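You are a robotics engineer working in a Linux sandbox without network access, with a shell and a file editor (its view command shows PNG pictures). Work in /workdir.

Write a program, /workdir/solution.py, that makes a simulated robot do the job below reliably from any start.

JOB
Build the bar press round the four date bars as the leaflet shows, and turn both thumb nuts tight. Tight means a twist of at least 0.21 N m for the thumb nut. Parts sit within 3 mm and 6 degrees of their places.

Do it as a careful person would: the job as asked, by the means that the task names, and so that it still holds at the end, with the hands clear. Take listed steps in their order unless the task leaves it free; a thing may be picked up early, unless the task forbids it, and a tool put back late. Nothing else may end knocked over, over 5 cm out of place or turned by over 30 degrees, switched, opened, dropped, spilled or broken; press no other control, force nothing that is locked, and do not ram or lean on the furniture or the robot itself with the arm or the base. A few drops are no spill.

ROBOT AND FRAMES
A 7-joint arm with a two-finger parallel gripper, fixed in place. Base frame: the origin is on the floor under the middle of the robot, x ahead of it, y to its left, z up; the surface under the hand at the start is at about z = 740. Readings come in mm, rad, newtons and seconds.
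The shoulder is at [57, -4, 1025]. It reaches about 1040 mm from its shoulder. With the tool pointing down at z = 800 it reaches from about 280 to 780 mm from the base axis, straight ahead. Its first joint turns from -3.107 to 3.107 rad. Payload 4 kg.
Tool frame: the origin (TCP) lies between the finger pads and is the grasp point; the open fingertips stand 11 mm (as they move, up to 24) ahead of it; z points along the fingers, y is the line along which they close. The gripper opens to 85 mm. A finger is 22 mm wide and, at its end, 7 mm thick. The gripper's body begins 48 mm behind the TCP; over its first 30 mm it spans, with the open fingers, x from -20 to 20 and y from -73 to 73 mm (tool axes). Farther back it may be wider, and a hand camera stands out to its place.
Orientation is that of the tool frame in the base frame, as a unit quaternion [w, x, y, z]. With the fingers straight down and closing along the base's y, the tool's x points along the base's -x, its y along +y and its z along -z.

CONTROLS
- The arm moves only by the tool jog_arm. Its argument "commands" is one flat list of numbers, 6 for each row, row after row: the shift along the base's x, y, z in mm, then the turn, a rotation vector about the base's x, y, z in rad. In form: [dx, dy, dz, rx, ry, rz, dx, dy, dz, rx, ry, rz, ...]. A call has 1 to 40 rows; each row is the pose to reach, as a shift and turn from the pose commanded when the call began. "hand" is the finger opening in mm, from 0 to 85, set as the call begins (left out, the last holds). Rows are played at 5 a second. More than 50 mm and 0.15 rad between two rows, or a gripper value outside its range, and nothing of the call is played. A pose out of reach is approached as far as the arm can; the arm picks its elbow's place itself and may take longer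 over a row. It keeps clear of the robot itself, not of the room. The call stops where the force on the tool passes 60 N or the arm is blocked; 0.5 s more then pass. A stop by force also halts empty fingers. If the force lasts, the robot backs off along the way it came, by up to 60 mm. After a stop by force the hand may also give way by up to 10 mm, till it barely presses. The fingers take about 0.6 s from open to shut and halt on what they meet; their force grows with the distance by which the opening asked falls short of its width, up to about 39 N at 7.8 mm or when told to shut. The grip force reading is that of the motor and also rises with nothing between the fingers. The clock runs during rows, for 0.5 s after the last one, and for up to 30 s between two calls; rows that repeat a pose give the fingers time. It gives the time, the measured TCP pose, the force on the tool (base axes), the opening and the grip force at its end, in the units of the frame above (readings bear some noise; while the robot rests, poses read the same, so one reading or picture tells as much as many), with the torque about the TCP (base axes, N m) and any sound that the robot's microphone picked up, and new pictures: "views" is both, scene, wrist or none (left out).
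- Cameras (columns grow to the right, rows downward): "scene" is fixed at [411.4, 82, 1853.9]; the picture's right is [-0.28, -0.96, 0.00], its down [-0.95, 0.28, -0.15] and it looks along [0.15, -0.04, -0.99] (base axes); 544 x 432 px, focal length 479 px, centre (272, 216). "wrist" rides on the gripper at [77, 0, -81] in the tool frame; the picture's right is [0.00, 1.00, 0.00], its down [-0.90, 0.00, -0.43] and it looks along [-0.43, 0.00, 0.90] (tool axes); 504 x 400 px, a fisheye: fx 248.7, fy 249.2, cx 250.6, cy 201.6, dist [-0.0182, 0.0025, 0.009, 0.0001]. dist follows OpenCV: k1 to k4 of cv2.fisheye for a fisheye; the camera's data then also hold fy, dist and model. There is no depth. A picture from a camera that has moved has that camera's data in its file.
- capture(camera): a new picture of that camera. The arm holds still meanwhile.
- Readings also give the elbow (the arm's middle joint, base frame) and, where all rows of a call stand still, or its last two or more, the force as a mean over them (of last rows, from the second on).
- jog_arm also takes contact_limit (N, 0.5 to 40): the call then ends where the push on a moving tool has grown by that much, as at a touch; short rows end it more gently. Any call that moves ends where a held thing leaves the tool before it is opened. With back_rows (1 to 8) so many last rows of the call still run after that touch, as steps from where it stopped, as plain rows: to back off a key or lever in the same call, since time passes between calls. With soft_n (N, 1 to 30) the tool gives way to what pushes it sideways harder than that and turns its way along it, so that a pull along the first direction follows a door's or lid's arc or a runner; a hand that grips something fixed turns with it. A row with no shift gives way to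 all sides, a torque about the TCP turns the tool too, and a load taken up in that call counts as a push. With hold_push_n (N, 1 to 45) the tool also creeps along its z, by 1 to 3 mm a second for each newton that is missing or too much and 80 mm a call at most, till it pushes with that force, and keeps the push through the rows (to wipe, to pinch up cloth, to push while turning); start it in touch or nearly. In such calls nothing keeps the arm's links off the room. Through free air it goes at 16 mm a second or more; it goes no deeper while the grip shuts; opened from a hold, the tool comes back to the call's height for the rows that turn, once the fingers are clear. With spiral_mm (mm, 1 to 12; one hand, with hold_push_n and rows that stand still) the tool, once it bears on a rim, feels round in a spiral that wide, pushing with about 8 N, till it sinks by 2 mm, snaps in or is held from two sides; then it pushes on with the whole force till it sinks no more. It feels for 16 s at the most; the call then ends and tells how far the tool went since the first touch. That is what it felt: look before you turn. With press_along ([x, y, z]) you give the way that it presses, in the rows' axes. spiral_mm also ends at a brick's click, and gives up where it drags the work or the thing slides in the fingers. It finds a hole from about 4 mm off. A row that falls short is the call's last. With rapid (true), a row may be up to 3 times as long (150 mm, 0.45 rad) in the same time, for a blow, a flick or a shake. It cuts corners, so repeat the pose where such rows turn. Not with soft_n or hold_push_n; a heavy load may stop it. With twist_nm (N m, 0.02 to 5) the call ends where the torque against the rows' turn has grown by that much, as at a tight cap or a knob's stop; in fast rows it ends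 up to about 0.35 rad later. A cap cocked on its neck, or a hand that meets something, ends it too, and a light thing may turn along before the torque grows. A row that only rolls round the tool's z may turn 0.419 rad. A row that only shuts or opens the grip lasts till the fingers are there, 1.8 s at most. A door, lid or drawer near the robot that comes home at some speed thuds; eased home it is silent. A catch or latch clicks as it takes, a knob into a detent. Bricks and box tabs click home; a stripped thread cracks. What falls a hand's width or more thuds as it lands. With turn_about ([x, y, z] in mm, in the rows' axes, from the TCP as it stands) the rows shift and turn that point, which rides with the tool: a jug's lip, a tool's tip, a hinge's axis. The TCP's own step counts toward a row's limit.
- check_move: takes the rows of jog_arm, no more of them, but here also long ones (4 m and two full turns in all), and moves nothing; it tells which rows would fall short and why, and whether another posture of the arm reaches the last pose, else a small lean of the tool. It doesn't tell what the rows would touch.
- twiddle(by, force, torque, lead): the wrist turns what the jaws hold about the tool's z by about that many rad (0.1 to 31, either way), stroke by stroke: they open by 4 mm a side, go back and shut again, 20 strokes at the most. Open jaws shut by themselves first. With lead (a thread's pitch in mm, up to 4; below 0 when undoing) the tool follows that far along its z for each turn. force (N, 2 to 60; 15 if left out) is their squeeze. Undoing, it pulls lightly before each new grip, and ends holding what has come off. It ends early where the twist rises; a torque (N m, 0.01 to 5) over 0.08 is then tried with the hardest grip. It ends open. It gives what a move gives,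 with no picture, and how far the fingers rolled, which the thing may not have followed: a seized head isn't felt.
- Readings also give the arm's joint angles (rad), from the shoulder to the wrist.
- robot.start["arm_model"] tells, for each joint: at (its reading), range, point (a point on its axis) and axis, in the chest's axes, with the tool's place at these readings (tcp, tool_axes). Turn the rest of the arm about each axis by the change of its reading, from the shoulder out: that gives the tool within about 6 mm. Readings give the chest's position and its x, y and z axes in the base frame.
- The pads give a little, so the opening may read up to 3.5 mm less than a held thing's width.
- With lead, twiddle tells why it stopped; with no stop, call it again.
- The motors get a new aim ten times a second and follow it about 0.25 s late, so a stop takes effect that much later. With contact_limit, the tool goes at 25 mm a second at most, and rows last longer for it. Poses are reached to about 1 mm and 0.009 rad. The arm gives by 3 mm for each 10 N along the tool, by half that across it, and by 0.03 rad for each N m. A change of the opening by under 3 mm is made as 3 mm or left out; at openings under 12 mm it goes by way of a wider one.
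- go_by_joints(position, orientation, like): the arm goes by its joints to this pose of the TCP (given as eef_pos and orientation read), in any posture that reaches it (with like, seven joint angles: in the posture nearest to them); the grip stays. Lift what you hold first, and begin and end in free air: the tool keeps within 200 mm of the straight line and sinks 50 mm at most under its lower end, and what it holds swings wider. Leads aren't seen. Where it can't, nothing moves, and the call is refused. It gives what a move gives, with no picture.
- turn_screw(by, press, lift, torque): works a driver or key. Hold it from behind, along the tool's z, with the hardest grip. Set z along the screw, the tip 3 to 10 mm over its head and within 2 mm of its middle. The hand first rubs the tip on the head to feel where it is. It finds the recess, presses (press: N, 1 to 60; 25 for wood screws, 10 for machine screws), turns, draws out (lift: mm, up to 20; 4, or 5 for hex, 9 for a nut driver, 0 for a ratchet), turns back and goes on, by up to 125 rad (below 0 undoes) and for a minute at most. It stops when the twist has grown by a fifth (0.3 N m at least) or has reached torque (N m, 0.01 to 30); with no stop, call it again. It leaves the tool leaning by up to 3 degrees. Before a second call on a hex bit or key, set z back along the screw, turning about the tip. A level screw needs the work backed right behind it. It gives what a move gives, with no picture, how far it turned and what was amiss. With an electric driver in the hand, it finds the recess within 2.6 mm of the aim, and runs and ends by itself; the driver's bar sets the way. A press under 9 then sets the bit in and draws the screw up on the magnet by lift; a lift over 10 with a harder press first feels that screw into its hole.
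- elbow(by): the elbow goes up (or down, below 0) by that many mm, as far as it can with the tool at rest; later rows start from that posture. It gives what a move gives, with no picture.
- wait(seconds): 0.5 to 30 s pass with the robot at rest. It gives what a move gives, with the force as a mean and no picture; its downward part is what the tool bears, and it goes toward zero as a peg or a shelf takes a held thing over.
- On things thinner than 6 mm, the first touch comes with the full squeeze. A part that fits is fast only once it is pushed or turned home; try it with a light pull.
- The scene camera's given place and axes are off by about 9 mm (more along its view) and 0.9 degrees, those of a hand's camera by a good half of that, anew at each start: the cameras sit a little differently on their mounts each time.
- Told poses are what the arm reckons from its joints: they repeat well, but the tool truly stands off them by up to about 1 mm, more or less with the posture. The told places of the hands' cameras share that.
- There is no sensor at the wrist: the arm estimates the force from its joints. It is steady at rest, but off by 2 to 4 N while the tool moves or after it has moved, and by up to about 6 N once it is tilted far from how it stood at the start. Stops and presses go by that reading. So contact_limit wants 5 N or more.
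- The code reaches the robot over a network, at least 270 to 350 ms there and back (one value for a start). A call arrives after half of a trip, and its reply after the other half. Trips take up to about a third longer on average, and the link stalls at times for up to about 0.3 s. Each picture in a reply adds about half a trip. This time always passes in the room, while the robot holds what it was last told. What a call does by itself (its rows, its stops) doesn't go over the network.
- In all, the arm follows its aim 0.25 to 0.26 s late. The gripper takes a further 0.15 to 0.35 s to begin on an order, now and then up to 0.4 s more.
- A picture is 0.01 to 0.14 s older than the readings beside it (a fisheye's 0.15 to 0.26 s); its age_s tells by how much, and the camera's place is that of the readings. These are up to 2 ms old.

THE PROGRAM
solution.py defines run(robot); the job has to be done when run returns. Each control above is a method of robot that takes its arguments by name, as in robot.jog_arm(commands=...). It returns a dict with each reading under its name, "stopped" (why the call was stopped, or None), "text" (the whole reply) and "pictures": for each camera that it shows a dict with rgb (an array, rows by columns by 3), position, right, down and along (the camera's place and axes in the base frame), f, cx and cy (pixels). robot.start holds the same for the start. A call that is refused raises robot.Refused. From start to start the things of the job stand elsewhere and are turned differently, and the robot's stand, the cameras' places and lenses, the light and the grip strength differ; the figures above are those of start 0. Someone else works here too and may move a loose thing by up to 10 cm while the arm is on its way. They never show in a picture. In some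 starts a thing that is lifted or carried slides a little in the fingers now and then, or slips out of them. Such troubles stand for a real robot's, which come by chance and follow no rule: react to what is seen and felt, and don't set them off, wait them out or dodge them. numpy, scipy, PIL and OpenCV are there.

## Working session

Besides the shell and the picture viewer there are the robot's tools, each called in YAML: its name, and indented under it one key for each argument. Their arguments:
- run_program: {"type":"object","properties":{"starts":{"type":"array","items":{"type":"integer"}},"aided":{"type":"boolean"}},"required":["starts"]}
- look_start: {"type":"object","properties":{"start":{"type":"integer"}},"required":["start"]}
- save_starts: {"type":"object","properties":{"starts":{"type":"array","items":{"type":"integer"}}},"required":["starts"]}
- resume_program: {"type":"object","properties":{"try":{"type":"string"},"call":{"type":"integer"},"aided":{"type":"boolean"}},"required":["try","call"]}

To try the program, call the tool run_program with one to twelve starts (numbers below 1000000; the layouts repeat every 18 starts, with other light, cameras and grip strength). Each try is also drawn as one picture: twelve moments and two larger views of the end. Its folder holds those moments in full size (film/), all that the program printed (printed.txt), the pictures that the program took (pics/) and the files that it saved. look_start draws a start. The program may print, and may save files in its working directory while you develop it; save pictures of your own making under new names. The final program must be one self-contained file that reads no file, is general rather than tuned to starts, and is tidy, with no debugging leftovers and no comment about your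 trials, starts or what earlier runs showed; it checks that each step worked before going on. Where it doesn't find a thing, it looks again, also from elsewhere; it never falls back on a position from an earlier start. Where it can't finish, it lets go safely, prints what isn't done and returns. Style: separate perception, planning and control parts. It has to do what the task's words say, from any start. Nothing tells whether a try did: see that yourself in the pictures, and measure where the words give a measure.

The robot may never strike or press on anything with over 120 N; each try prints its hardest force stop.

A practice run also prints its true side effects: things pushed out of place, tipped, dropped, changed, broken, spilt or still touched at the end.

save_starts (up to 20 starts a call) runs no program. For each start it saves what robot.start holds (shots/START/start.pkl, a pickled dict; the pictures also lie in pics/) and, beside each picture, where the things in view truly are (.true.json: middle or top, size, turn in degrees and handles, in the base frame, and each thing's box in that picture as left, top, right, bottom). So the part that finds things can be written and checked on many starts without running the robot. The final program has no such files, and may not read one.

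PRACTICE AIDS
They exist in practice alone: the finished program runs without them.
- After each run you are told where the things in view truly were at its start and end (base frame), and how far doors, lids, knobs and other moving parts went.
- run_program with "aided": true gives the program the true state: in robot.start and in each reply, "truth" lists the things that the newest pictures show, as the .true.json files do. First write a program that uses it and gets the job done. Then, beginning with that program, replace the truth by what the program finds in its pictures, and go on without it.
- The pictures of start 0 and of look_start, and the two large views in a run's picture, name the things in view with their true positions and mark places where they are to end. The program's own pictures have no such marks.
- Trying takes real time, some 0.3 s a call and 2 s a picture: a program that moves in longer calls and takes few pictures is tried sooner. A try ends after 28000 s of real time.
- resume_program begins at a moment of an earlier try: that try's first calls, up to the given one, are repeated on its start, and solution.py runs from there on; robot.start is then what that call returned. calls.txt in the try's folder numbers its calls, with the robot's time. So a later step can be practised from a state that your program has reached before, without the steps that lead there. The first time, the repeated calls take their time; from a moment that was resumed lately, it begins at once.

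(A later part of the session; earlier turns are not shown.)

run_program:
  starts: [18,19,20,22,25,26,27,28,30,31,33,35]
  aided: true

```text
start 18: the program ran to its end; ended at 50 s after 15 calls; force stops 0; side effects: none; picture: runs/011_start18/film.png
truly, at the start (base frame, mm): press base middle [671.0, 44.0, 791.0], turned 167.0 degrees; grooved wall middle [741.0, 320.0, 762.0], turned -90.0 degrees; grooved wall middle [788.0, 320.0, 762.0], turned 90.0 degrees; parting plate middle [658.0, 408.0, 764.0], turned -90.0 degrees; parting plate middle [658.0, 364.0, 764.0], turned -90.0 degrees; parting plate middle [658.0, 320.0, 764.0], turned -90.0 degrees; parting plate middle [658.0, 276.0, 764.0], turned -90.0 degrees; parting plate middle [658.0, 232.0, 764.0], turned -90.0 degrees; date bar middle [548.0, 443.0, 758.0], turned -55.0 degrees; pressing block middle [537.0, -181.0, 765.0], turned -86.0 degrees; date bar middle [545.0, 348.0, 758.0], turned -90.0 degrees; pressing block middle [541.0, -239.0, 765.0], turned -86.0 degrees; date bar middle [545.0, 292.0, 758.0], turned -90.0 degrees; pressing block middle [491.0, -286.0, 765.0], turned -87.0 degrees; date bar middle [545.0, 236.0, 758.0], turned -90.0 degrees; pressing block middle [578.0, -401.0, 763.0], turned 109.0 degrees
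truly, at the end (base frame, mm): press base middle [671.0, 44.0, 791.0], turned 167.0 degrees; grooved wall middle [741.0, 320.0, 762.0], turned -90.0 degrees; grooved wall middle [788.0, 320.0, 762.0], turned 90.0 degrees; parting plate middle [658.0, 276.0, 764.0], turned -90.0 degrees; parting plate middle [658.0, 232.0, 764.0], turned -90.0 degrees; pressing block middle [537.0, -181.0, 765.0], turned -86.0 degrees; pressing block middle [541.0, -239.0, 765.0], turned -86.0 degrees; date bar middle [545.0, 292.0, 758.0], turned -90.0 degrees; pressing block middle [491.0, -286.0, 765.0], turned -87.0 degrees; date bar middle [545.0, 236.0, 758.0], turned -90.0 degrees; pressing block middle [578.0, -401.0, 763.0], turned 109.0 degrees; press bridge middle [728.0, -255.0, 755.0], turned -86.0 degrees; spacer collar middle [609.0, -160.0, 754.0], turned -72.0 degrees; spacer collar middle [628.0, -302.0, 754.0], turned -15.0 degrees; thumb nut middle [676.0, -302.0, 756.0], turned 22.0 degrees; thumb nut middle [635.0, -251.0, 756.0], turned -127.0 degrees
go [493.   0. 989.] err [-0.5 -0.6  0. ] [-4. -2.  2.] None [0.126, 0.344, 0.176, 1.63, -0.059, 1.171, 0.065] [0.0, -0.2, 0.6] 85.1 0.1
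go [ 493. -310.  989.] err [ 0.1 -0.1  0.4] [-4.  6.  2.] None [-0.461, 0.579, 0.288, 1.257, -0.155, 1.33, 0.742] [0.3, -0.7, 0.3] 85.1 0.1
go [ 655.9 -311.5  986.3] err [-0.12  0.63  0.46] [ 0.6  1.4 -2. ] None [-0.424, 0.97, 0.258, 0.499, -0.216, 1.648, 0.545] [-0.9, 0.6, -0.8] 85.1 0.0
go [663.   0. 989.] err [ 0.  -0.1 -0.4] [-0. -6.  0.] None [0.108, 0.757, 0.267, 0.927, -0.183, 1.47, 0.105] [0.4, 0.2, -2.1] 85.1 0.0
go [645.9 331.6 986.4] err [ 0.13 -0.12 -0.29] [2.3 6.8 2.1] None [0.56, 0.983, 0.229, 0.475, -0.199, 1.66, -0.454] [0.9, -1.4, -2.5] 85.1 0.1
go [493. 330. 989.] err [ 0.2 -0.6  0.7] [-0. -6.  0.] None [0.794, 0.602, 0.267, 1.216, -0.15, 1.339, -0.538] [3.1, -1.4, -0.3] 85.1 0.0
go [615.2  40.  871.9] err [ 0.14  0.12 -0.46] [3.6 2.4 0.7] None [0.213, 0.641, 0.232, 1.576, -0.213, 0.775, 0.176] [0.0, -0.2, -1.5] 85.1 0.0
go [653.4  75.6 869. ] err [-0.5   0.81  0.3 ] [ 0.   0.  -0.8] None [0.372, 0.867, 0.518, 1.175, -0.417, 1.203, -0.923] [1.6, 0.5, -0.4] 85.1 0.1
go [732.  111.6 870.3] err [ 0.3  -0.49 -0.91] [ 0.6  3.4 -2.9] None [0.426, 1.204, 0.801, 0.492, -0.492, 1.607, -2.25] [-0.1, -0.7, -0.3] 85.1 0.1
go [628.2 107.1 814. ] err [-0.03  0.18  0.55] [5.2 0.2 1.9] None [0.796, 0.913, 0.698, 1.515, -0.175, 0.735, -1.203] [-0.4, 1.7, -0.6] 85.1 0.0
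go [643.8 -27.2 814. ] err [0.18 0.23 0.25] [ 0.5 -4.3  2.3] None [-0.597, 0.96, -0.613, 1.405, 0.079, 0.81, 1.386] [0.2, 1.8, -0.1] 85.1 0.0
go [741.1 -14.2 870.3] err [-0.25 -0.34 -0.51] [ 3.5  0.9 -0.6] None [-0.253, 1.223, -0.689, 0.463, 0.396, 1.587, 2.281] [-1.1, -1.3, -2.8] 85.1 0.0
go [658.1  10.2 869. ] err [-0.01 -0.11  0.5 ] [-4.4 -0.6 -1. ] None [-0.164, 0.871, -0.387, 1.15, 0.323, 1.178, 0.986] [4.0, -0.6, -0.5] 85.1 0.0

start 19: the program ran to its end; ended at 48 s after 15 calls; force stops 0; side effects: none; picture: runs/011_start19/film.png
truly, at the start (base frame, mm): press base middle [672.0, 34.0, 791.0], turned -22.0 degrees; grooved wall middle [741.0, 370.0, 762.0], turned -90.0 degrees; grooved wall middle [788.0, 370.0, 762.0], turned 90.0 degrees; parting plate middle [658.0, 458.0, 764.0], turned -90.0 degrees; parting plate middle [658.0, 414.0, 764.0], turned -90.0 degrees; parting plate middle [658.0, 370.0, 764.0], turned -90.0 degrees; parting plate middle [658.0, 326.0, 764.0], turned -90.0 degrees; parting plate middle [658.0, 282.0, 764.0], turned -90.0 degrees; date bar middle [531.0, 518.0, 755.0], turned 122.0 degrees; pressing block middle [548.0, -133.0, 765.0], turned -90.0 degrees; date bar middle [545.0, 398.0, 758.0], turned -90.0 degrees; pressing block middle [548.0, -191.0, 765.0], turned -90.0 degrees; date bar middle [562.0, 308.0, 758.0], turned 156.0 degrees; pressing block middle [548.0, -249.0, 765.0], turned -90.0 degrees; date bar middle [706.0, 505.0, 755.0], turned -81.0 degrees; pressing block middle [510.0, -331.0, 765.0], turned 52.0 degrees
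truly, at the end (base frame, mm): press base middle [672.0, 34.0, 791.0], turned -22.0 degrees; grooved wall middle [741.0, 370.0, 762.0], turned -90.0 degrees; grooved wall middle [788.0, 370.0, 762.0], turned 90.0 degrees; parting plate middle [658.0, 458.0, 764.0], turned -90.0 degrees; parting plate middle [658.0, 414.0, 764.0], turned -90.0 degrees; parting plate middle [658.0, 370.0, 764.0], turned -90.0 degrees; parting plate middle [658.0, 326.0, 764.0], turned -90.0 degrees; parting plate middle [658.0, 282.0, 764.0], turned -90.0 degrees; date bar middle [531.0, 518.0, 755.0], turned 122.0 degrees; pressing block middle [548.0, -133.0, 765.0], turned -90.0 degrees; date bar middle [545.0, 398.0, 758.0], turned -90.0 degrees; pressing block middle [548.0, -191.0, 765.0], turned -90.0 degrees; date bar middle [562.0, 308.0, 758.0], turned 156.0 degrees; pressing block middle [548.0, -249.0, 765.0], turned -90.0 degrees; date bar middle [706.0, 505.0, 755.0], turned -81.0 degrees; pressing block middle [510.0, -331.0, 765.0], turned 52.0 degrees
go [493.   0. 989.] err [0.5 0.4 0.5] [2. 2. 2.] None [-0.077, 0.354, -0.103, 1.614, 0.038, 1.176, -0.031] [0.9, 0.6, 0.5] 85.0 0.0
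go [ 493. -310.  989.] err [-0.4 -0.9 -0.4] [-6. -4.  2.] None [-0.616, 0.569, 0.017, 1.262, -0.009, 1.304, 0.634] [3.0, -0.2, -0.7] 85.0 0.1
go [ 655.9 -311.5  986.3] err [0.08 0.73 0.36] [ 8.5 -0.5  0.2] None [-0.48, 0.976, 0.026, 0.483, -0.03, 1.646, 0.49] [1.6, 0.2, -0.9] 85.0 0.0
go [663.   0. 989.] err [-0.1  0.8  0. ] [-6. -2. -2.] None [0.009, 0.759, 0.019, 0.913, -0.009, 1.47, 0.003] [-0.5, -3.1, 0.0] 85.0 0.0
go [645.9 331.6 986.4] err [-0.27 -0.72 -0.09] [ 0.4 -1.1 -4. ] None [0.518, 0.969, 0.023, 0.497, -0.019, 1.634, -0.51] [1.9, -2.5, -0.2] 85.0 0.0
go [493. 330. 989.] err [ 0.7 -0.7  0. ] [8. 4. 2.] None [0.644, 0.602, 0.0, 1.203, -0.007, 1.335, -0.639] [1.7, -3.2, -1.3] 85.0 0.1
go [616.1  30.9 871.9] err [ 0.1   0.61 -0.36] [-9.1  2.   1.9] None [0.063, 0.639, 0.007, 1.566, 0.007, 0.766, -0.005] [1.1, -1.0, -0.9] 85.0 0.0
go [654.9  65.9 869. ] err [-0.22  0.12  0.9 ] [-3.8 -2.4  4. ] None [0.255, 0.84, 0.3, 1.168, -0.239, 1.164, -1.031] [2.0, -1.1, 0.0] 85.0 0.1
go [734.1 100.6 870.3] err [-0.3   0.42 -0.5 ] [-0.3 -5.9 -3.4] None [0.386, 1.175, 0.623, 0.513, -0.326, 1.569, -2.293] [0.2, -0.8, 0.1] 85.0 0.0
go [630.3  97.8 814. ] err [0.93 0.59 1.25] [-1.9  4.2 -1.6] None [0.679, 0.873, 0.506, 1.494, 0.066, 0.745, -1.395] [3.1, 1.7, 2.7] 85.0 0.3
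go [643.7 -36.8 814. ] err [-0.76 -1.12 -0.95] [ 6.1 -2.1 -2.5] None [-0.691, 1.021, -0.784, 1.401, 0.286, 0.829, 1.234] [2.6, -1.4, -0.4] 85.0 0.2
go [741.1 -25.3 870.3] err [ 0.21  0.3  -0.4 ] [-6.6 -4.1  0.8] None [-0.29, 1.244, -0.855, 0.469, 0.559, 1.597, 2.238] [2.3, -1.6, -1.5] 85.0 0.1
go [658.6   0.4 869. ] err [ 0.24 -0.43  0.1 ] [7.7 2.8 1. ] None [-0.278, 0.922, -0.611, 1.136, 0.499, 1.227, 0.885] [0.4, -2.2, 1.5] 85.0 0.1

start 20: the program ran to its end; ended at 50 s after 15 calls; force stops 0; side effects: none; picture: runs/011_start20/film.png
truly, at the start (base frame, mm): press base middle [468.0, 94.0, 791.0], turned -150.0 degrees; grooved wall middle [591.0, 370.0, 762.0], turned -90.0 degrees; grooved wall middle [638.0, 370.0, 762.0], turned 90.0 degrees; parting plate middle [508.0, 458.0, 764.0], turned -90.0 degrees; parting plate middle [508.0, 414.0, 764.0], turned -90.0 degrees; parting plate middle [508.0, 370.0, 764.0], turned -90.0 degrees; parting plate middle [508.0, 326.0, 764.0], turned -90.0 degrees; parting plate middle [508.0, 282.0, 764.0], turned -90.0 degrees; date bar middle [410.0, 422.0, 758.0], turned -89.0 degrees; pressing block middle [398.0, -133.0, 765.0], turned -90.0 degrees; date bar middle [471.0, 520.0, 750.0], turned 103.0 degrees; pressing block middle [398.0, -191.0, 765.0], turned -90.0 degrees; date bar middle [395.0, 342.0, 758.0], turned -90.0 degrees; pressing block middle [420.0, -246.0, 765.0], turned 89.0 degrees; date bar middle [395.0, 286.0, 758.0], turned -90.0 degrees; pressing block middle [385.0, -340.0, 765.0], turned -177.0 degrees
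truly, at the end (base frame, mm): press base middle [468.0, 94.0, 791.0], turned -150.0 degrees; grooved wall middle [591.0, 370.0, 762.0], turned -90.0 degrees; grooved wall middle [638.0, 370.0, 762.0], turned 90.0 degrees; parting plate middle [508.0, 458.0, 764.0], turned -90.0 degrees; parting plate middle [508.0, 414.0, 764.0], turned -90.0 degrees; parting plate middle [508.0, 370.0, 764.0], turned -90.0 degrees; parting plate middle [508.0, 326.0, 764.0], turned -90.0 degrees; parting plate middle [508.0, 282.0, 764.0], turned -90.0 degrees; date bar middle [410.0, 422.0, 758.0], turned -89.0 degrees; pressing block middle [398.0, -133.0, 765.0], turned -90.0 degrees; date bar middle [471.0, 520.0, 750.0], turned 103.0 degrees; pressing block middle [398.0, -191.0, 765.0], turned -90.0 degrees; date bar middle [395.0, 342.0, 758.0], turned -90.0 degrees; pressing block middle [420.0, -246.0, 765.0], turned 89.0 degrees; date bar middle [395.0, 286.0, 758.0], turned -90.0 degrees; pressing block middle [385.0, -340.0, 765.0], turned -177.0 degrees
go [493.   0. 989.] err [ 0.7 -0.2 -0.2] [-4. -4. -4.] None [0.131, 0.346, 0.183, 1.628, -0.065, 1.169, 0.063] [-2.0, -0.4, 0.2] 85.3 0.0
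go [ 493. -310.  989.] err [-1.  -0.3  0. ] [ 2. -0.  0.] None [-0.461, 0.578, 0.297, 1.264, -0.168, 1.325, 0.752] [-1.3, 0.0, -0.5] 85.3 0.0
go [ 655.9 -311.5  986.3] err [0.28 0.23 0.66] [-3.5  1.5  1.9] None [-0.419, 0.97, 0.269, 0.497, -0.22, 1.648, 0.55] [-0.4, 0.2, -0.1] 85.3 0.1
go [663.   0. 989.] err [-0.5  0.2 -1. ] [-0. -4. -6.] None [0.112, 0.759, 0.276, 0.927, -0.19, 1.473, 0.105] [-2.2, -1.2, -0.1] 85.3 0.1
go [645.9 331.6 986.4] err [ 0.43 -0.02  0.51] [0.2 2.8 4. ] None [0.562, 0.979, 0.237, 0.476, -0.204, 1.658, -0.45] [0.1, -0.5, -0.9] 85.3 0.0
go [493. 330. 989.] err [-0.3 -0.5  0.4] [ 2. -4.  4.] None [0.794, 0.6, 0.269, 1.216, -0.155, 1.339, -0.532] [-1.4, -2.1, -0.5] 85.3 0.1
go [413.4  81.4 871.9] err [0.56 0.17 0.14] [-1.6  3.1 -5.2] None [0.398, 0.291, 0.211, 2.21, -0.134, 0.48, 0.136] [-1.6, 0.8, -0.5] 85.3 0.0
go [445.7 122.5 869. ] err [ 0.55  0.19 -0.4 ] [0.9 1.8 1.3] None [0.686, 0.487, 0.532, 1.925, -0.333, 0.817, -0.88] [0.1, -2.4, -1.4] 85.3 0.0
go [502.8 162.3 862.5] err [-0.92 -0.16 -0.25] [-1.  -2.8  2.5] None [0.951, 0.909, 0.909, 1.421, -0.412, 1.326, -2.087] [-1.2, 0.3, 0.1] 85.3 0.1
go [416.  149.8 814. ] err [0.17 0.62 0.35] [-0.8 -3.   1.1] None [1.286, 0.681, 0.771, 2.145, -0.04, 0.422, -1.435] [2.4, 0.0, 0.7] 85.3 0.0
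go [452.1  19.4 814. ] err [ 0.19 -0.93  0.65] [-3.8 -1.9 -2.4] None [-0.932, 0.864, -0.984, 2.044, 0.496, 0.553, 1.1] [0.0, 0.1, -2.7] 85.3 0.1
go [529.2  47.9 862.5] err [-0.18  0.35 -0.65] [0.5 6.7 4. ] None [-0.543, 1.082, -1.145, 1.36, 0.642, 1.429, 1.937] [-1.9, -1.7, -2.0] 85.3 0.1
go [460.5  58.6 869. ] err [-0.16  0.17  0.2 ] [-2.1 -6.9  0.1] None [-0.426, 0.607, -0.838, 1.899, 0.583, 0.888, 0.658] [-0.2, -0.2, -0.4] 85.3 0.1

start 22: the program ran to its end; ended at 51 s after 15 calls; force stops 0; side effects: none; picture: runs/011_start22/film.png
truly, at the start (base frame, mm): press base middle [530.0, 0.0, 791.0], turned 10.0 degrees; grooved wall middle [641.0, 320.0, 762.0], turned -90.0 degrees; grooved wall middle [688.0, 320.0, 762.0], turned 90.0 degrees; parting plate middle [558.0, 408.0, 764.0], turned -90.0 degrees; parting plate middle [558.0, 364.0, 764.0], turned -90.0 degrees; parting plate middle [558.0, 320.0, 764.0], turned -90.0 degrees; parting plate middle [558.0, 276.0, 764.0], turned -90.0 degrees; parting plate middle [558.0, 232.0, 764.0], turned -90.0 degrees; date bar middle [456.0, 420.0, 758.0], turned -31.0 degrees; pressing block middle [448.0, -183.0, 765.0], turned -90.0 degrees; date bar middle [445.0, 348.0, 758.0], turned -90.0 degrees; pressing block middle [448.0, -241.0, 765.0], turned -90.0 degrees; date bar middle [445.0, 292.0, 758.0], turned -90.0 degrees; pressing block middle [448.0, -299.0, 765.0], turned -90.0 degrees; date bar middle [445.0, 236.0, 758.0], turned -90.0 degrees; pressing block middle [448.0, -357.0, 765.0], turned -90.0 degrees
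truly, at the end (base frame, mm): press base middle [530.0, 0.0, 791.0], turned 10.0 degrees; grooved wall middle [641.0, 320.0, 762.0], turned -90.0 degrees; grooved wall middle [688.0, 320.0, 762.0], turned 90.0 degrees; parting plate middle [558.0, 408.0, 764.0], turned -90.0 degrees; parting plate middle [558.0, 364.0, 764.0], turned -90.0 degrees; parting plate middle [558.0, 320.0, 764.0], turned -90.0 degrees; parting plate middle [558.0, 276.0, 764.0], turned -90.0 degrees; parting plate middle [558.0, 232.0, 764.0], turned -90.0 degrees; date bar middle [456.0, 420.0, 758.0], turned -31.0 degrees; pressing block middle [448.0, -183.0, 765.0], turned -90.0 degrees; date bar middle [445.0, 348.0, 758.0], turned -90.0 degrees; pressing block middle [448.0, -241.0, 765.0], turned -90.0 degrees; date bar middle [445.0, 292.0, 758.0], turned -90.0 degrees; pressing block middle [448.0, -299.0, 765.0], turned -90.0 degrees; date bar middle [445.0, 236.0, 758.0], turned -90.0 degrees; pressing block middle [448.0, -357.0, 765.0], turned -90.0 degrees
go [493.   0. 989.] err [0.1 0.4 0. ] [-6. -6.  2.] None [0.134, 0.342, 0.182, 1.634, -0.059, 1.164, 0.061] [-0.4, -1.8, 0.0] 85.0 0.1
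go [ 493. -310.  989.] err [-0.5 -0.4 -0.4] [0. 4. 2.] None [-0.463, 0.579, 0.288, 1.26, -0.159, 1.326, 0.745] [-0.5, 0.6, 0.3] 85.0 0.1
go [ 655.9 -311.5  986.3] err [1.28 0.33 0.56] [2.5 1.5 0. ] None [-0.426, 0.976, 0.258, 0.485, -0.22, 1.655, 0.546] [0.2, -0.6, 1.0] 85.0 0.0
go [663.   0. 989.] err [-0.8  0.1  0.1] [-4. -4.  2.] None [0.112, 0.757, 0.271, 0.927, -0.182, 1.473, 0.105] [-0.6, 1.2, 0.4] 85.0 0.0
go [645.9 331.6 986.4] err [-0.57  0.08 -0.39] [ 2.4 -3.1 -6. ] None [0.567, 0.965, 0.234, 0.511, -0.197, 1.632, -0.459] [0.3, -0.2, 0.7] 85.0 0.1
go [493. 330. 989.] err [ 0.1 -0.3  0.5] [ 2. -0.  4.] None [0.791, 0.606, 0.267, 1.21, -0.157, 1.346, -0.531] [0.0, 0.3, 1.3] 85.0 0.0
go [474.    0.  871.9] err [ 0.29 -0.6  -0.16] [-4.2  8.4  1.6] None [0.216, 0.387, 0.286, 2.053, -0.209, 0.559, 0.209] [0.5, -0.1, 0.5] 85.0 0.1
go [514.7  32.8 869. ] err [-0.12  1.02  0.  ] [-2.6 -7.8 -4.4] None [0.466, 0.588, 0.59, 1.765, -0.401, 0.904, -0.843] [-1.4, -0.2, -0.9] 85.0 0.1
go [579.3  58.7 862.5] err [ 0.44 -0.9  -0.55] [ 4.6  1.1 -1.4] None [0.637, 1.019, 0.941, 1.182, -0.483, 1.466, -2.077] [-1.6, 0.1, 1.2] 85.0 0.1
go [491.9  66.  814. ] err [-0.28  0.57  0.65] [0.9 0.8 0.7] None [0.983, 0.744, 0.785, 1.997, -0.148, 0.497, -1.286] [0.8, -1.2, 1.6] 85.0 0.0
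go [497.8 -69.1 814. ] err [ 0.32 -0.8  -0.05] [ 6.4  1.  -2.6] None [-1.005, 0.86, -0.852, 1.888, 0.3, 0.593, 1.257] [-0.7, -0.4, -0.2] 85.0 0.0
go [579.3 -58.7 862.5] err [-0.06  0.9  -0.25] [ 1.2 -5.9  1.7] None [-0.632, 1.08, -0.983, 1.147, 0.545, 1.468, 2.061] [0.7, 0.8, 0.9] 85.0 0.1
go [514.7 -32.8 869. ] err [ 0.08 -0.62 -0.1 ] [ 3.8 -2.3  1.6] None [-0.492, 0.642, -0.639, 1.724, 0.457, 0.927, 0.806] [-0.1, 0.2, -0.1] 85.0 0.1

start 25: the program ran to its end; ended at 49 s after 15 calls; force stops 0; side effects: none; picture: runs/011_start25/film.png
truly, at the start (base frame, mm): press base middle [509.0, 77.0, 791.0], turned -101.0 degrees; grooved wall middle [637.0, 367.0, 762.0], turned -91.0 degrees; grooved wall middle [684.0, 367.0, 762.0], turned 89.0 degrees; parting plate middle [555.0, 456.0, 764.0], turned -91.0 degrees; parting plate middle [555.0, 412.0, 764.0], turned -91.0 degrees; parting plate middle [554.0, 368.0, 764.0], turned -91.0 degrees; parting plate middle [554.0, 324.0, 764.0], turned -91.0 degrees; parting plate middle [553.0, 280.0, 764.0], turned -91.0 degrees; date bar middle [502.0, 508.0, 754.0], turned 89.0 degrees; pressing block middle [389.0, -142.0, 764.0], turned 85.0 degrees; date bar middle [627.0, 501.0, 756.0], turned 76.0 degrees; pressing block middle [453.0, -235.0, 765.0], turned 168.0 degrees; date bar middle [441.0, 342.0, 758.0], turned -91.0 degrees; pressing block middle [389.0, -332.0, 764.0], turned 111.0 degrees; date bar middle [440.0, 286.0, 758.0], turned -91.0 degrees; pressing block middle [483.0, -330.0, 765.0], turned -42.0 degrees
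truly, at the end (base frame, mm): press base middle [509.0, 77.0, 791.0], turned -101.0 degrees; grooved wall middle [637.0, 367.0, 762.0], turned -91.0 degrees; grooved wall middle [684.0, 367.0, 762.0], turned 89.0 degrees; parting plate middle [555.0, 456.0, 764.0], turned -91.0 degrees; parting plate middle [555.0, 412.0, 764.0], turned -91.0 degrees; parting plate middle [554.0, 368.0, 764.0], turned -91.0 degrees; parting plate middle [554.0, 324.0, 764.0], turned -91.0 degrees; parting plate middle [553.0, 280.0, 764.0], turned -91.0 degrees; date bar middle [502.0, 508.0, 754.0], turned 89.0 degrees; pressing block middle [389.0, -142.0, 764.0], turned 85.0 degrees; date bar middle [627.0, 501.0, 756.0], turned 76.0 degrees; pressing block middle [453.0, -235.0, 765.0], turned 168.0 degrees; date bar middle [441.0, 342.0, 758.0], turned -91.0 degrees; pressing block middle [389.0, -332.0, 764.0], turned 111.0 degrees; date bar middle [440.0, 286.0, 758.0], turned -91.0 degrees; pressing block middle [483.0, -330.0, 765.0], turned -42.0 degrees
go [493.   0. 989.] err [-0.6 -0.3 -0.2] [-0. -6.  2.] None [-0.522, 0.449, -0.761, 1.609, 0.325, 1.211, -0.302] [-0.3, 0.8, -0.2] 85.1 0.1
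go [ 493. -310.  989.] err [ 0.3 -0.3  0. ] [ 2.  6. -4.] None [-0.97, 0.674, -0.679, 1.223, 0.41, 1.386, 0.323] [-0.8, 0.7, -0.6] 85.1 0.2
go [ 655.9 -311.5  986.3] err [-0.52  0.33 -0.34] [-1.5  1.5  2. ] None [-0.599, 1.012, -0.562, 0.489, 0.48, 1.663, 0.346] [-0.4, -0.8, -0.9] 85.1 0.1
go [663.   0. 989.] err [0.5 0.4 0.5] [ 2. -6. -2.] None [-0.237, 0.831, -0.62, 0.895, 0.443, 1.518, -0.236] [-0.5, -0.7, 1.3] 85.1 0.0
go [645.9 331.6 986.4] err [-0.67 -0.42 -0.59] [-5.8  2.8  3.9] None [0.408, 1.023, -0.539, 0.457, 0.466, 1.682, -0.635] [-0.6, 0.4, -1.2] 85.1 0.1
go [493. 330. 989.] err [ 0.6 -0.3  0.4] [0. 2. 0.] None [0.332, 0.686, -0.632, 1.183, 0.387, 1.391, -0.92] [-0.3, -0.3, -0.9] 85.1 0.2
go [453.8  67.5 871.9] err [-0.22  0.36  0.14] [ 3.   6.  -2.7] None [-0.325, 0.442, -0.646, 2.077, 0.503, 0.588, -0.489] [-0.3, 0.3, 0.0] 85.1 0.0
go [488.4 106.7 869. ] err [ 0.3  -0.72 -0.3 ] [-7.2 -0.8  4.2] None [0.017, 0.55, -0.332, 1.778, 0.237, 0.852, -1.421] [-0.4, 0.7, -0.7] 85.1 0.1
go [547.6 143.2 862.5] err [-0.13  0.82  0.25] [ 3.5 -3.8  1.3] None [0.442, 0.838, 0.066, 1.237, 0.162, 1.346, -2.546] [-0.7, 1.3, -0.3] 85.1 0.1
go [460.3 135.6 814. ] err [-0.47 -0.13  0.35] [-4.5 -4.9 -1.1] None [0.653, 0.613, 0.014, 2.023, 0.787, 0.637, -2.194] [0.1, 0.5, -0.3] 85.1 0.1
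go [488.9   3.4 814. ] err [ 0.18 -0.15 -0.75] [-3.7 -1.7 -5.6] None [-1.011, 1.079, -1.229, 1.937, 0.866, 0.761, 0.747] [-0.3, 0.9, -2.2] 85.1 0.0
go [567.5  27.5 862.5] err [-0.07  0.23  0.35] [ 1.5  3.8 -2.1] None [-0.56, 1.248, -1.379, 1.199, 0.862, 1.614, 1.841] [-2.0, -0.3, -1.2] 85.1 0.0
go [499.5  42.1 869. ] err [ 0.32 -0.51  0.  ] [-0.8  4.4  5.5] None [-0.572, 0.84, -1.138, 1.759, 0.846, 1.127, 0.463] [-0.2, 0.0, -1.5] 85.1 0.2

start 26: the program ran to its end; ended at 49 s after 15 calls; force stops 0; side effects: none; picture: runs/011_start26/film.png
truly, at the start (base frame, mm): press base middle [659.0, -11.0, 791.0], turned -91.0 degrees; grooved wall middle [747.0, 236.0, 762.0], turned 91.0 degrees; grooved wall middle [788.0, 270.0, 762.0], turned 90.0 degrees; parting plate middle [658.0, 358.0, 764.0], turned -90.0 degrees; parting plate middle [658.0, 314.0, 764.0], turned -90.0 degrees; parting plate middle [658.0, 270.0, 764.0], turned -90.0 degrees; parting plate middle [658.0, 226.0, 764.0], turned -90.0 degrees; parting plate middle [658.0, 182.0, 764.0], turned -90.0 degrees; date bar middle [547.0, 410.0, 756.0], turned 127.0 degrees; pressing block middle [556.0, -244.0, 765.0], turned -93.0 degrees; date bar middle [545.0, 298.0, 758.0], turned -90.0 degrees; pressing block middle [553.0, -302.0, 765.0], turned -93.0 degrees; date bar middle [545.0, 242.0, 758.0], turned -90.0 degrees; pressing block middle [606.0, -358.0, 765.0], turned 97.0 degrees; date bar middle [545.0, 186.0, 758.0], turned -90.0 degrees; pressing block middle [505.0, -437.0, 765.0], turned -24.0 degrees
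truly, at the end (base frame, mm): press base middle [661.0, -12.0, 791.0], turned -89.0 degrees; grooved wall middle [747.0, 236.0, 762.0], turned 91.0 degrees; grooved wall middle [788.0, 270.0, 762.0], turned 90.0 degrees; parting plate middle [658.0, 358.0, 764.0], turned -90.0 degrees; parting plate middle [658.0, 314.0, 764.0], turned -90.0 degrees; parting plate middle [658.0, 270.0, 764.0], turned -90.0 degrees; parting plate middle [658.0, 226.0, 764.0], turned -90.0 degrees; parting plate middle [658.0, 182.0, 764.0], turned -90.0 degrees; date bar middle [547.0, 410.0, 756.0], turned 127.0 degrees; pressing block middle [556.0, -244.0, 765.0], turned -93.0 degrees; date bar middle [545.0, 298.0, 758.0], turned -90.0 degrees; pressing block middle [553.0, -302.0, 765.0], turned -93.0 degrees; date bar middle [545.0, 242.0, 758.0], turned -90.0 degrees; pressing block middle [606.0, -358.0, 765.0], turned 97.0 degrees; date bar middle [545.0, 186.0, 758.0], turned -90.0 degrees; pressing block middle [505.0, -437.0, 765.0], turned -24.0 degrees
go [493.   0. 989.] err [-0.5  0.4 -0.4] [ 4.  4. -8.] None [0.017, 0.347, 0.03, 1.623, -0.014, 1.175, 0.01] [-1.0, -1.4, 0.1] 85.3 0.0
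go [ 493. -310.  989.] err [ 0.3 -0.5 -0.1] [-0. -6.  2.] None [-0.552, 0.571, 0.131, 1.26, -0.077, 1.311, 0.684] [-0.4, -1.5, -0.5] 85.3 0.0
go [ 655.9 -311.5  986.3] err [ 0.38  0.53 -0.64] [4.5 1.5 2.1] None [-0.456, 0.976, 0.127, 0.485, -0.108, 1.649, 0.515] [-0.6, -2.5, -0.1] 85.3 0.0
go [663.   0. 989.] err [-0.6 -0.1  0.8] [-6. -4. -2.] None [0.047, 0.754, 0.113, 0.918, -0.073, 1.47, 0.04] [-0.7, -1.8, -0.7] 85.3 0.0
go [645.9 331.6 986.4] err [ 0.03  0.28 -0.49] [2.3 6.8 2.1] None [0.532, 0.981, 0.098, 0.471, -0.089, 1.655, -0.487] [0.8, -0.3, -1.7] 85.3 0.0
go [493. 330. 989.] err [ 0.  -0.4  0.5] [ 2. -6.  0.] None [0.717, 0.597, 0.126, 1.211, -0.072, 1.332, -0.595] [1.0, -0.5, -0.7] 85.3 0.0
go [603.  -10.  871.9] err [-0.02 -0.03  0.14] [-2.4  0.3  0.1] None [0.056, 0.609, 0.119, 1.623, -0.105, 0.74, 0.091] [0.7, -2.3, -0.5] 85.3 0.1
go [644.3  22.1 869. ] err [ 0.28  0.65 -0.7 ] [ 4.4 -0.5 -2.1] None [0.243, 0.822, 0.415, 1.237, -0.333, 1.147, -0.965] [-2.2, -2.3, -2.1] 85.3 0.0
go [720.8  49.5 867.5] err [-0.4  -0.52  0.37] [-3.4  2.2  1.9] None [0.328, 1.194, 0.721, 0.508, -0.408, 1.644, -2.262] [0.7, -1.6, -0.9] 85.3 0.0
go [622.1  55.7 814. ] err [ 6.4  -4.42  5.65] [ 11.2  -8.6 -21.2] None [0.672, 0.871, 0.628, 1.543, -0.075, 0.719, -1.297] [7.7, -6.4, 7.9] 86.0 1.1
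go [625.5 -79.5 814. ] err [-8.32  7.7  -2.65] [-12.2 -26.5  25. ] None [-0.764, 0.96, -0.73, 1.517, 0.218, 0.735, 1.304] [-5.8, 4.7, 6.9] 83.9 0.0
go [718.5 -73.8 867.5] err [ 1.96 -3.65 -3.03] [ -3.8  10.5 -10.8] None [-0.347, 1.26, -0.789, 0.426, 0.494, 1.672, 2.26] [-0.5, -1.1, -0.9] 85.3 0.1
go [643.1 -43.5 869. ] err [ 0.08  0.09 -0.4 ] [3.4 2.1 3.9] None [-0.333, 0.873, -0.534, 1.206, 0.435, 1.175, 0.913] [1.7, -1.3, -0.4] 85.3 0.2

start 27: the program ran to its end; ended at 49 s after 15 calls; force stops 0; side effects: none; picture: runs/011_start27/film.png
truly, at the start (base frame, mm): press base middle [636.0, 20.0, 791.0], turned -10.0 degrees; grooved wall middle [691.0, 320.0, 762.0], turned -90.0 degrees; grooved wall middle [732.0, 289.0, 762.0], turned -89.0 degrees; parting plate middle [608.0, 408.0, 764.0], turned -90.0 degrees; parting plate middle [608.0, 364.0, 764.0], turned -90.0 degrees; parting plate middle [608.0, 320.0, 764.0], turned -90.0 degrees; parting plate middle [608.0, 276.0, 764.0], turned -90.0 degrees; parting plate middle [608.0, 232.0, 764.0], turned -90.0 degrees; date bar middle [511.0, 420.0, 758.0], turned 53.0 degrees; pressing block middle [684.0, -183.0, 765.0], turned 94.0 degrees; date bar middle [495.0, 348.0, 758.0], turned -90.0 degrees; pressing block middle [498.0, -241.0, 765.0], turned -90.0 degrees; date bar middle [495.0, 292.0, 758.0], turned -90.0 degrees; pressing block middle [498.0, -299.0, 765.0], turned -90.0 degrees; date bar middle [495.0, 236.0, 758.0], turned -90.0 degrees; pressing block middle [474.0, -394.0, 765.0], turned 175.0 degrees
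truly, at the end (base frame, mm): press base middle [636.0, 20.0, 791.0], turned -10.0 degrees; grooved wall middle [691.0, 320.0, 762.0], turned -90.0 degrees; grooved wall middle [732.0, 289.0, 762.0], turned -89.0 degrees; parting plate middle [608.0, 408.0, 764.0], turned -90.0 degrees; parting plate middle [608.0, 364.0, 764.0], turned -90.0 degrees; parting plate middle [608.0, 320.0, 764.0], turned -90.0 degrees; parting plate middle [608.0, 276.0, 764.0], turned -90.0 degrees; parting plate middle [608.0, 232.0, 764.0], turned -90.0 degrees; date bar middle [511.0, 420.0, 758.0], turned 53.0 degrees; pressing block middle [684.0, -183.0, 765.0], turned 94.0 degrees; date bar middle [495.0, 348.0, 758.0], turned -90.0 degrees; pressing block middle [498.0, -241.0, 765.0], turned -90.0 degrees; date bar middle [495.0, 292.0, 758.0], turned -90.0 degrees; pressing block middle [498.0, -299.0, 765.0], turned -90.0 degrees; date bar middle [495.0, 236.0, 758.0], turned -90.0 degrees; pressing block middle [474.0, -394.0, 765.0], turned 175.0 degrees
go [493.   0. 989.] err [ 0.8 -0.2 -0.2] [ 2. -0. -2.] None [-0.239, 0.372, -0.328, 1.611, 0.126, 1.178, -0.119] [-0.2, -0.7, 1.0] 85.2 0.1
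go [ 493. -310.  989.] err [-0.8 -0.8  0.3] [-4.  0.  2.] None [-0.764, 0.588, -0.253, 1.25, 0.148, 1.319, 0.517] [-0.6, 0.0, -0.7] 85.2 0.1
go [ 655.9 -311.5  986.3] err [ 0.18  0.63 -0.14] [ 0.5  1.5 -0. ] None [-0.527, 0.984, -0.201, 0.48, 0.169, 1.648, 0.433] [-0.3, 0.4, 1.0] 85.2 0.1
go [663.   0. 989.] err [ 0.5  0.4 -0.1] [-0. -6. -2.] None [-0.098, 0.771, -0.239, 0.909, 0.168, 1.47, -0.093] [0.4, 0.2, 0.2] 85.2 0.1
go [645.9 331.6 986.4] err [-0.37  0.18  0.21] [ 0.4  4.9 -3.9] None [0.471, 0.99, -0.19, 0.468, 0.157, 1.656, -0.56] [-0.6, -0.8, 0.4] 85.2 0.0
go [493. 330. 989.] err [ 0.2 -0.3  0.6] [ 6. -4.  4.] None [0.51, 0.616, -0.258, 1.201, 0.15, 1.339, -0.75] [0.5, 0.3, 0.7] 85.2 0.1
go [580.   18.1 871.9] err [-0.45 -0.36 -0.26] [-7.   4.1 -1.2] None [-0.098, 0.583, -0.202, 1.696, 0.187, 0.709, -0.159] [0.8, 0.2, 0.6] 85.2 0.0
go [619.6  52.2 869. ] err [ 0.31  0.47 -0.4 ] [-2.7 -0.7  4.2] None [0.14, 0.752, 0.084, 1.332, -0.061, 1.059, -1.145] [0.4, -0.6, 0.9] 85.2 0.1
go [685.9  81.1 863.6] err [0.04 0.06 0.13] [-3.2 -1.4 -1.3] None [0.33, 1.18, 0.443, 0.508, -0.159, 1.712, -2.344] [-0.3, -0.4, 1.6] 85.2 0.1
go [595.6  84.7 814. ] err [0.19 0.13 0.05] [ 3.3  0.7 -3.4] None [0.613, 0.787, 0.356, 1.639, 0.281, 0.681, -1.595] [0.0, 0.4, -0.5] 85.2 0.0
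go [606.2 -50.2 814. ] err [ 0.1  -0.52 -0.15] [-0.3 -2.   3. ] None [-0.838, 1.047, -0.962, 1.534, 0.506, 0.81, 1.068] [1.8, -0.5, 0.5] 85.2 0.1
go [690.  -37.5 863.6] err [-0.48 -0.16 -0.07] [-1.4  3.8  0.2] None [-0.332, 1.299, -1.042, 0.461, 0.709, 1.782, 2.203] [0.3, -0.9, -0.7] 85.2 0.1
go [621.9 -13.3 869. ] err [0.24 0.39 0.  ] [-1.7 -1.1 -1.5] None [-0.419, 0.904, -0.812, 1.309, 0.66, 1.199, 0.737] [-0.8, -1.6, -0.1] 85.2 0.0

start 28: the program ran to its end; ended at 49 s after 15 calls; force stops 0; side effects: none; picture: runs/011_start28/film.png
truly, at the start (base frame, mm): press base middle [646.0, 128.0, 791.0], turned 3.0 degrees; grooved wall middle [741.0, 370.0, 762.0], turned -90.0 degrees; grooved wall middle [788.0, 370.0, 762.0], turned 90.0 degrees; parting plate middle [658.0, 458.0, 764.0], turned -90.0 degrees; parting plate middle [658.0, 414.0, 764.0], turned -90.0 degrees; parting plate middle [658.0, 370.0, 764.0], turned -90.0 degrees; parting plate middle [658.0, 326.0, 764.0], turned -90.0 degrees; parting plate middle [658.0, 282.0, 764.0], turned -90.0 degrees; date bar middle [545.0, 454.0, 758.0], turned -90.0 degrees; pressing block middle [548.0, -133.0, 765.0], turned -90.0 degrees; date bar middle [545.0, 398.0, 758.0], turned -90.0 degrees; pressing block middle [531.0, -225.0, 765.0], turned -2.0 degrees; date bar middle [529.0, 522.0, 753.0], turned -87.0 degrees; pressing block middle [540.0, -344.0, 765.0], turned 179.0 degrees; date bar middle [545.0, 286.0, 758.0], turned -90.0 degrees; pressing block middle [597.0, -322.0, 765.0], turned 18.0 degrees
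truly, at the end (base frame, mm): press base middle [646.0, 128.0, 791.0], turned 3.0 degrees; grooved wall middle [741.0, 370.0, 762.0], turned -90.0 degrees; grooved wall middle [788.0, 370.0, 762.0], turned 90.0 degrees; parting plate middle [658.0, 458.0, 764.0], turned -90.0 degrees; parting plate middle [658.0, 414.0, 764.0], turned -90.0 degrees; parting plate middle [658.0, 370.0, 764.0], turned -90.0 degrees; parting plate middle [658.0, 326.0, 764.0], turned -90.0 degrees; parting plate middle [658.0, 282.0, 764.0], turned -90.0 degrees; date bar middle [545.0, 454.0, 758.0], turned -90.0 degrees; pressing block middle [548.0, -133.0, 765.0], turned -90.0 degrees; date bar middle [545.0, 398.0, 758.0], turned -90.0 degrees; pressing block middle [531.0, -225.0, 765.0], turned -2.0 degrees; date bar middle [529.0, 522.0, 753.0], turned -87.0 degrees; pressing block middle [540.0, -344.0, 765.0], turned 179.0 degrees; date bar middle [545.0, 286.0, 758.0], turned -90.0 degrees; pressing block middle [597.0, -322.0, 765.0], turned 18.0 degrees
go [493.   0. 989.] err [-0.7 -0.2  0.4] [-2. -4. -2.] None [-0.309, 0.38, -0.431, 1.614, 0.169, 1.18, -0.161] [-0.2, -0.4, 1.1] 85.2 0.0
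go [ 493. -310.  989.] err [-0.2  0.  -0.6] [-2. -4. -2.] None [-0.803, 0.597, -0.323, 1.251, 0.183, 1.319, 0.485] [1.6, 0.2, -1.0] 85.2 0.1
go [ 655.9 -311.5  986.3] err [ 0.88 -0.27  0.36] [2.5 5.5 2. ] None [-0.536, 1.0, -0.258, 0.454, 0.22, 1.667, 0.426] [-0.4, 0.0, 0.2] 85.2 0.1
go [663.   0. 989.] err [-0.5  0.8 -0.6] [-4.  0. -2.] None [-0.113, 0.78, -0.283, 0.906, 0.201, 1.48, -0.112] [-0.1, -0.4, 0.1] 85.2 0.1
go [645.9 331.6 986.4] err [ 0.03 -0.42  0.51] [ 4.3 -3.2  2. ] None [0.454, 0.981, -0.258, 0.494, 0.215, 1.635, -0.574] [0.6, 1.6, -0.8] 85.2 0.0
go [493. 330. 989.] err [-0.1  0.3  0. ] [4. 2. 2.] None [0.475, 0.628, -0.325, 1.194, 0.188, 1.347, -0.782] [1.2, -0.3, -0.1] 85.2 0.0
go [591.3 116.1 871.9] err [-0.1  -0.15  0.14] [-2.1 -2.8 -4.2] None [0.0, 0.642, -0.339, 1.611, 0.309, 0.761, -0.253] [0.4, -0.1, 0.5] 85.2 0.1
go [624.1 156.8 869. ] err [ 0.43 -0.06 -0.4 ] [1.8 3.6 3.7] None [0.251, 0.808, -0.031, 1.215, 0.023, 1.122, -1.199] [-0.7, 0.6, 0.0] 85.2 0.1
go [692.1 201.2 867.5] err [-0.93  0.33  0.47] [-1.  -3.1 -4.2] None [0.485, 1.161, 0.335, 0.504, -0.066, 1.611, -2.37] [0.3, 1.2, 0.8] 85.2 0.1
go [594.7 184.4 814. ] err [ 1.13  0.13 -0.25] [-3.6  2.   4.8] None [0.689, 0.815, 0.22, 1.545, 0.401, 0.749, -1.662] [0.8, 0.7, 1.8] 85.2 0.0
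go [629.3  53.6 814. ] err [-0.47 -0.12  0.45] [0.  2.4 1.1] None [-0.63, 1.1, -1.007, 1.443, 0.564, 0.876, 1.031] [-0.1, -0.4, -2.5] 85.2 0.1
go [718.4  80.7 867.5] err [ 0.46 -0.42 -0.93] [ 4.2  2.9 -4.8] None [-0.155, 1.295, -1.089, 0.457, 0.764, 1.691, 2.194] [-0.5, -1.0, -0.7] 85.2 0.1
go [638.1  92.7 869. ] err [0.14 0.28 0.4 ] [-8.7 -1.9  0.3] None [-0.225, 0.972, -0.874, 1.199, 0.73, 1.279, 0.73] [-0.4, -0.3, -0.8] 85.2 0.1

start 30: the program ran to its end; ended at 51 s after 16 calls; force stops 1, the hardest at 60 N; side effects: none; picture: runs/011_start30/film.png
truly, at the start (base frame, mm): press base middle [524.0, 113.0, 791.0], turned 161.0 degrees; grooved wall middle [641.0, 420.0, 762.0], turned -90.0 degrees; grooved wall middle [688.0, 420.0, 762.0], turned 90.0 degrees; parting plate middle [558.0, 508.0, 764.0], turned -90.0 degrees; parting plate middle [558.0, 464.0, 764.0], turned -90.0 degrees; parting plate middle [558.0, 420.0, 764.0], turned -90.0 degrees; parting plate middle [558.0, 376.0, 764.0], turned -90.0 degrees; parting plate middle [558.0, 332.0, 764.0], turned -90.0 degrees; date bar middle [445.0, 504.0, 758.0], turned -90.0 degrees; pressing block middle [433.0, -100.0, 765.0], turned -78.0 degrees; date bar middle [445.0, 448.0, 758.0], turned -90.0 degrees; pressing block middle [445.0, -156.0, 765.0], turned -78.0 degrees; date bar middle [631.0, 564.0, 754.0], turned 97.0 degrees; pressing block middle [457.0, -213.0, 765.0], turned -78.0 degrees; date bar middle [440.0, 391.0, 758.0], turned -109.0 degrees; pressing block middle [497.0, -290.0, 765.0], turned 24.0 degrees
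truly, at the end (base frame, mm): press base middle [523.0, 113.0, 791.0], turned 162.0 degrees; grooved wall middle [641.0, 420.0, 762.0], turned -90.0 degrees; grooved wall middle [688.0, 420.0, 762.0], turned 90.0 degrees; parting plate middle [558.0, 508.0, 764.0], turned -90.0 degrees; parting plate middle [558.0, 464.0, 764.0], turned -90.0 degrees; parting plate middle [558.0, 420.0, 764.0], turned -90.0 degrees; parting plate middle [558.0, 376.0, 764.0], turned -90.0 degrees; parting plate middle [558.0, 332.0, 764.0], turned -90.0 degrees; date bar middle [445.0, 504.0, 758.0], turned -90.0 degrees; pressing block middle [433.0, -100.0, 765.0], turned -78.0 degrees; date bar middle [445.0, 448.0, 758.0], turned -90.0 degrees; pressing block middle [445.0, -156.0, 765.0], turned -78.0 degrees; date bar middle [631.0, 564.0, 754.0], turned 97.0 degrees; pressing block middle [457.0, -213.0, 765.0], turned -78.0 degrees; date bar middle [440.0, 391.0, 758.0], turned -109.0 degrees; pressing block middle [497.0, -290.0, 765.0], turned 24.0 degrees
go [493.   0. 989.] err [ 0.2  0.2 -1. ] [-4.  6.  0.] None [0.131, 0.351, 0.183, 1.623, -0.065, 1.18, 0.066] [1.2, 2.4, 0.0] 85.2 0.0
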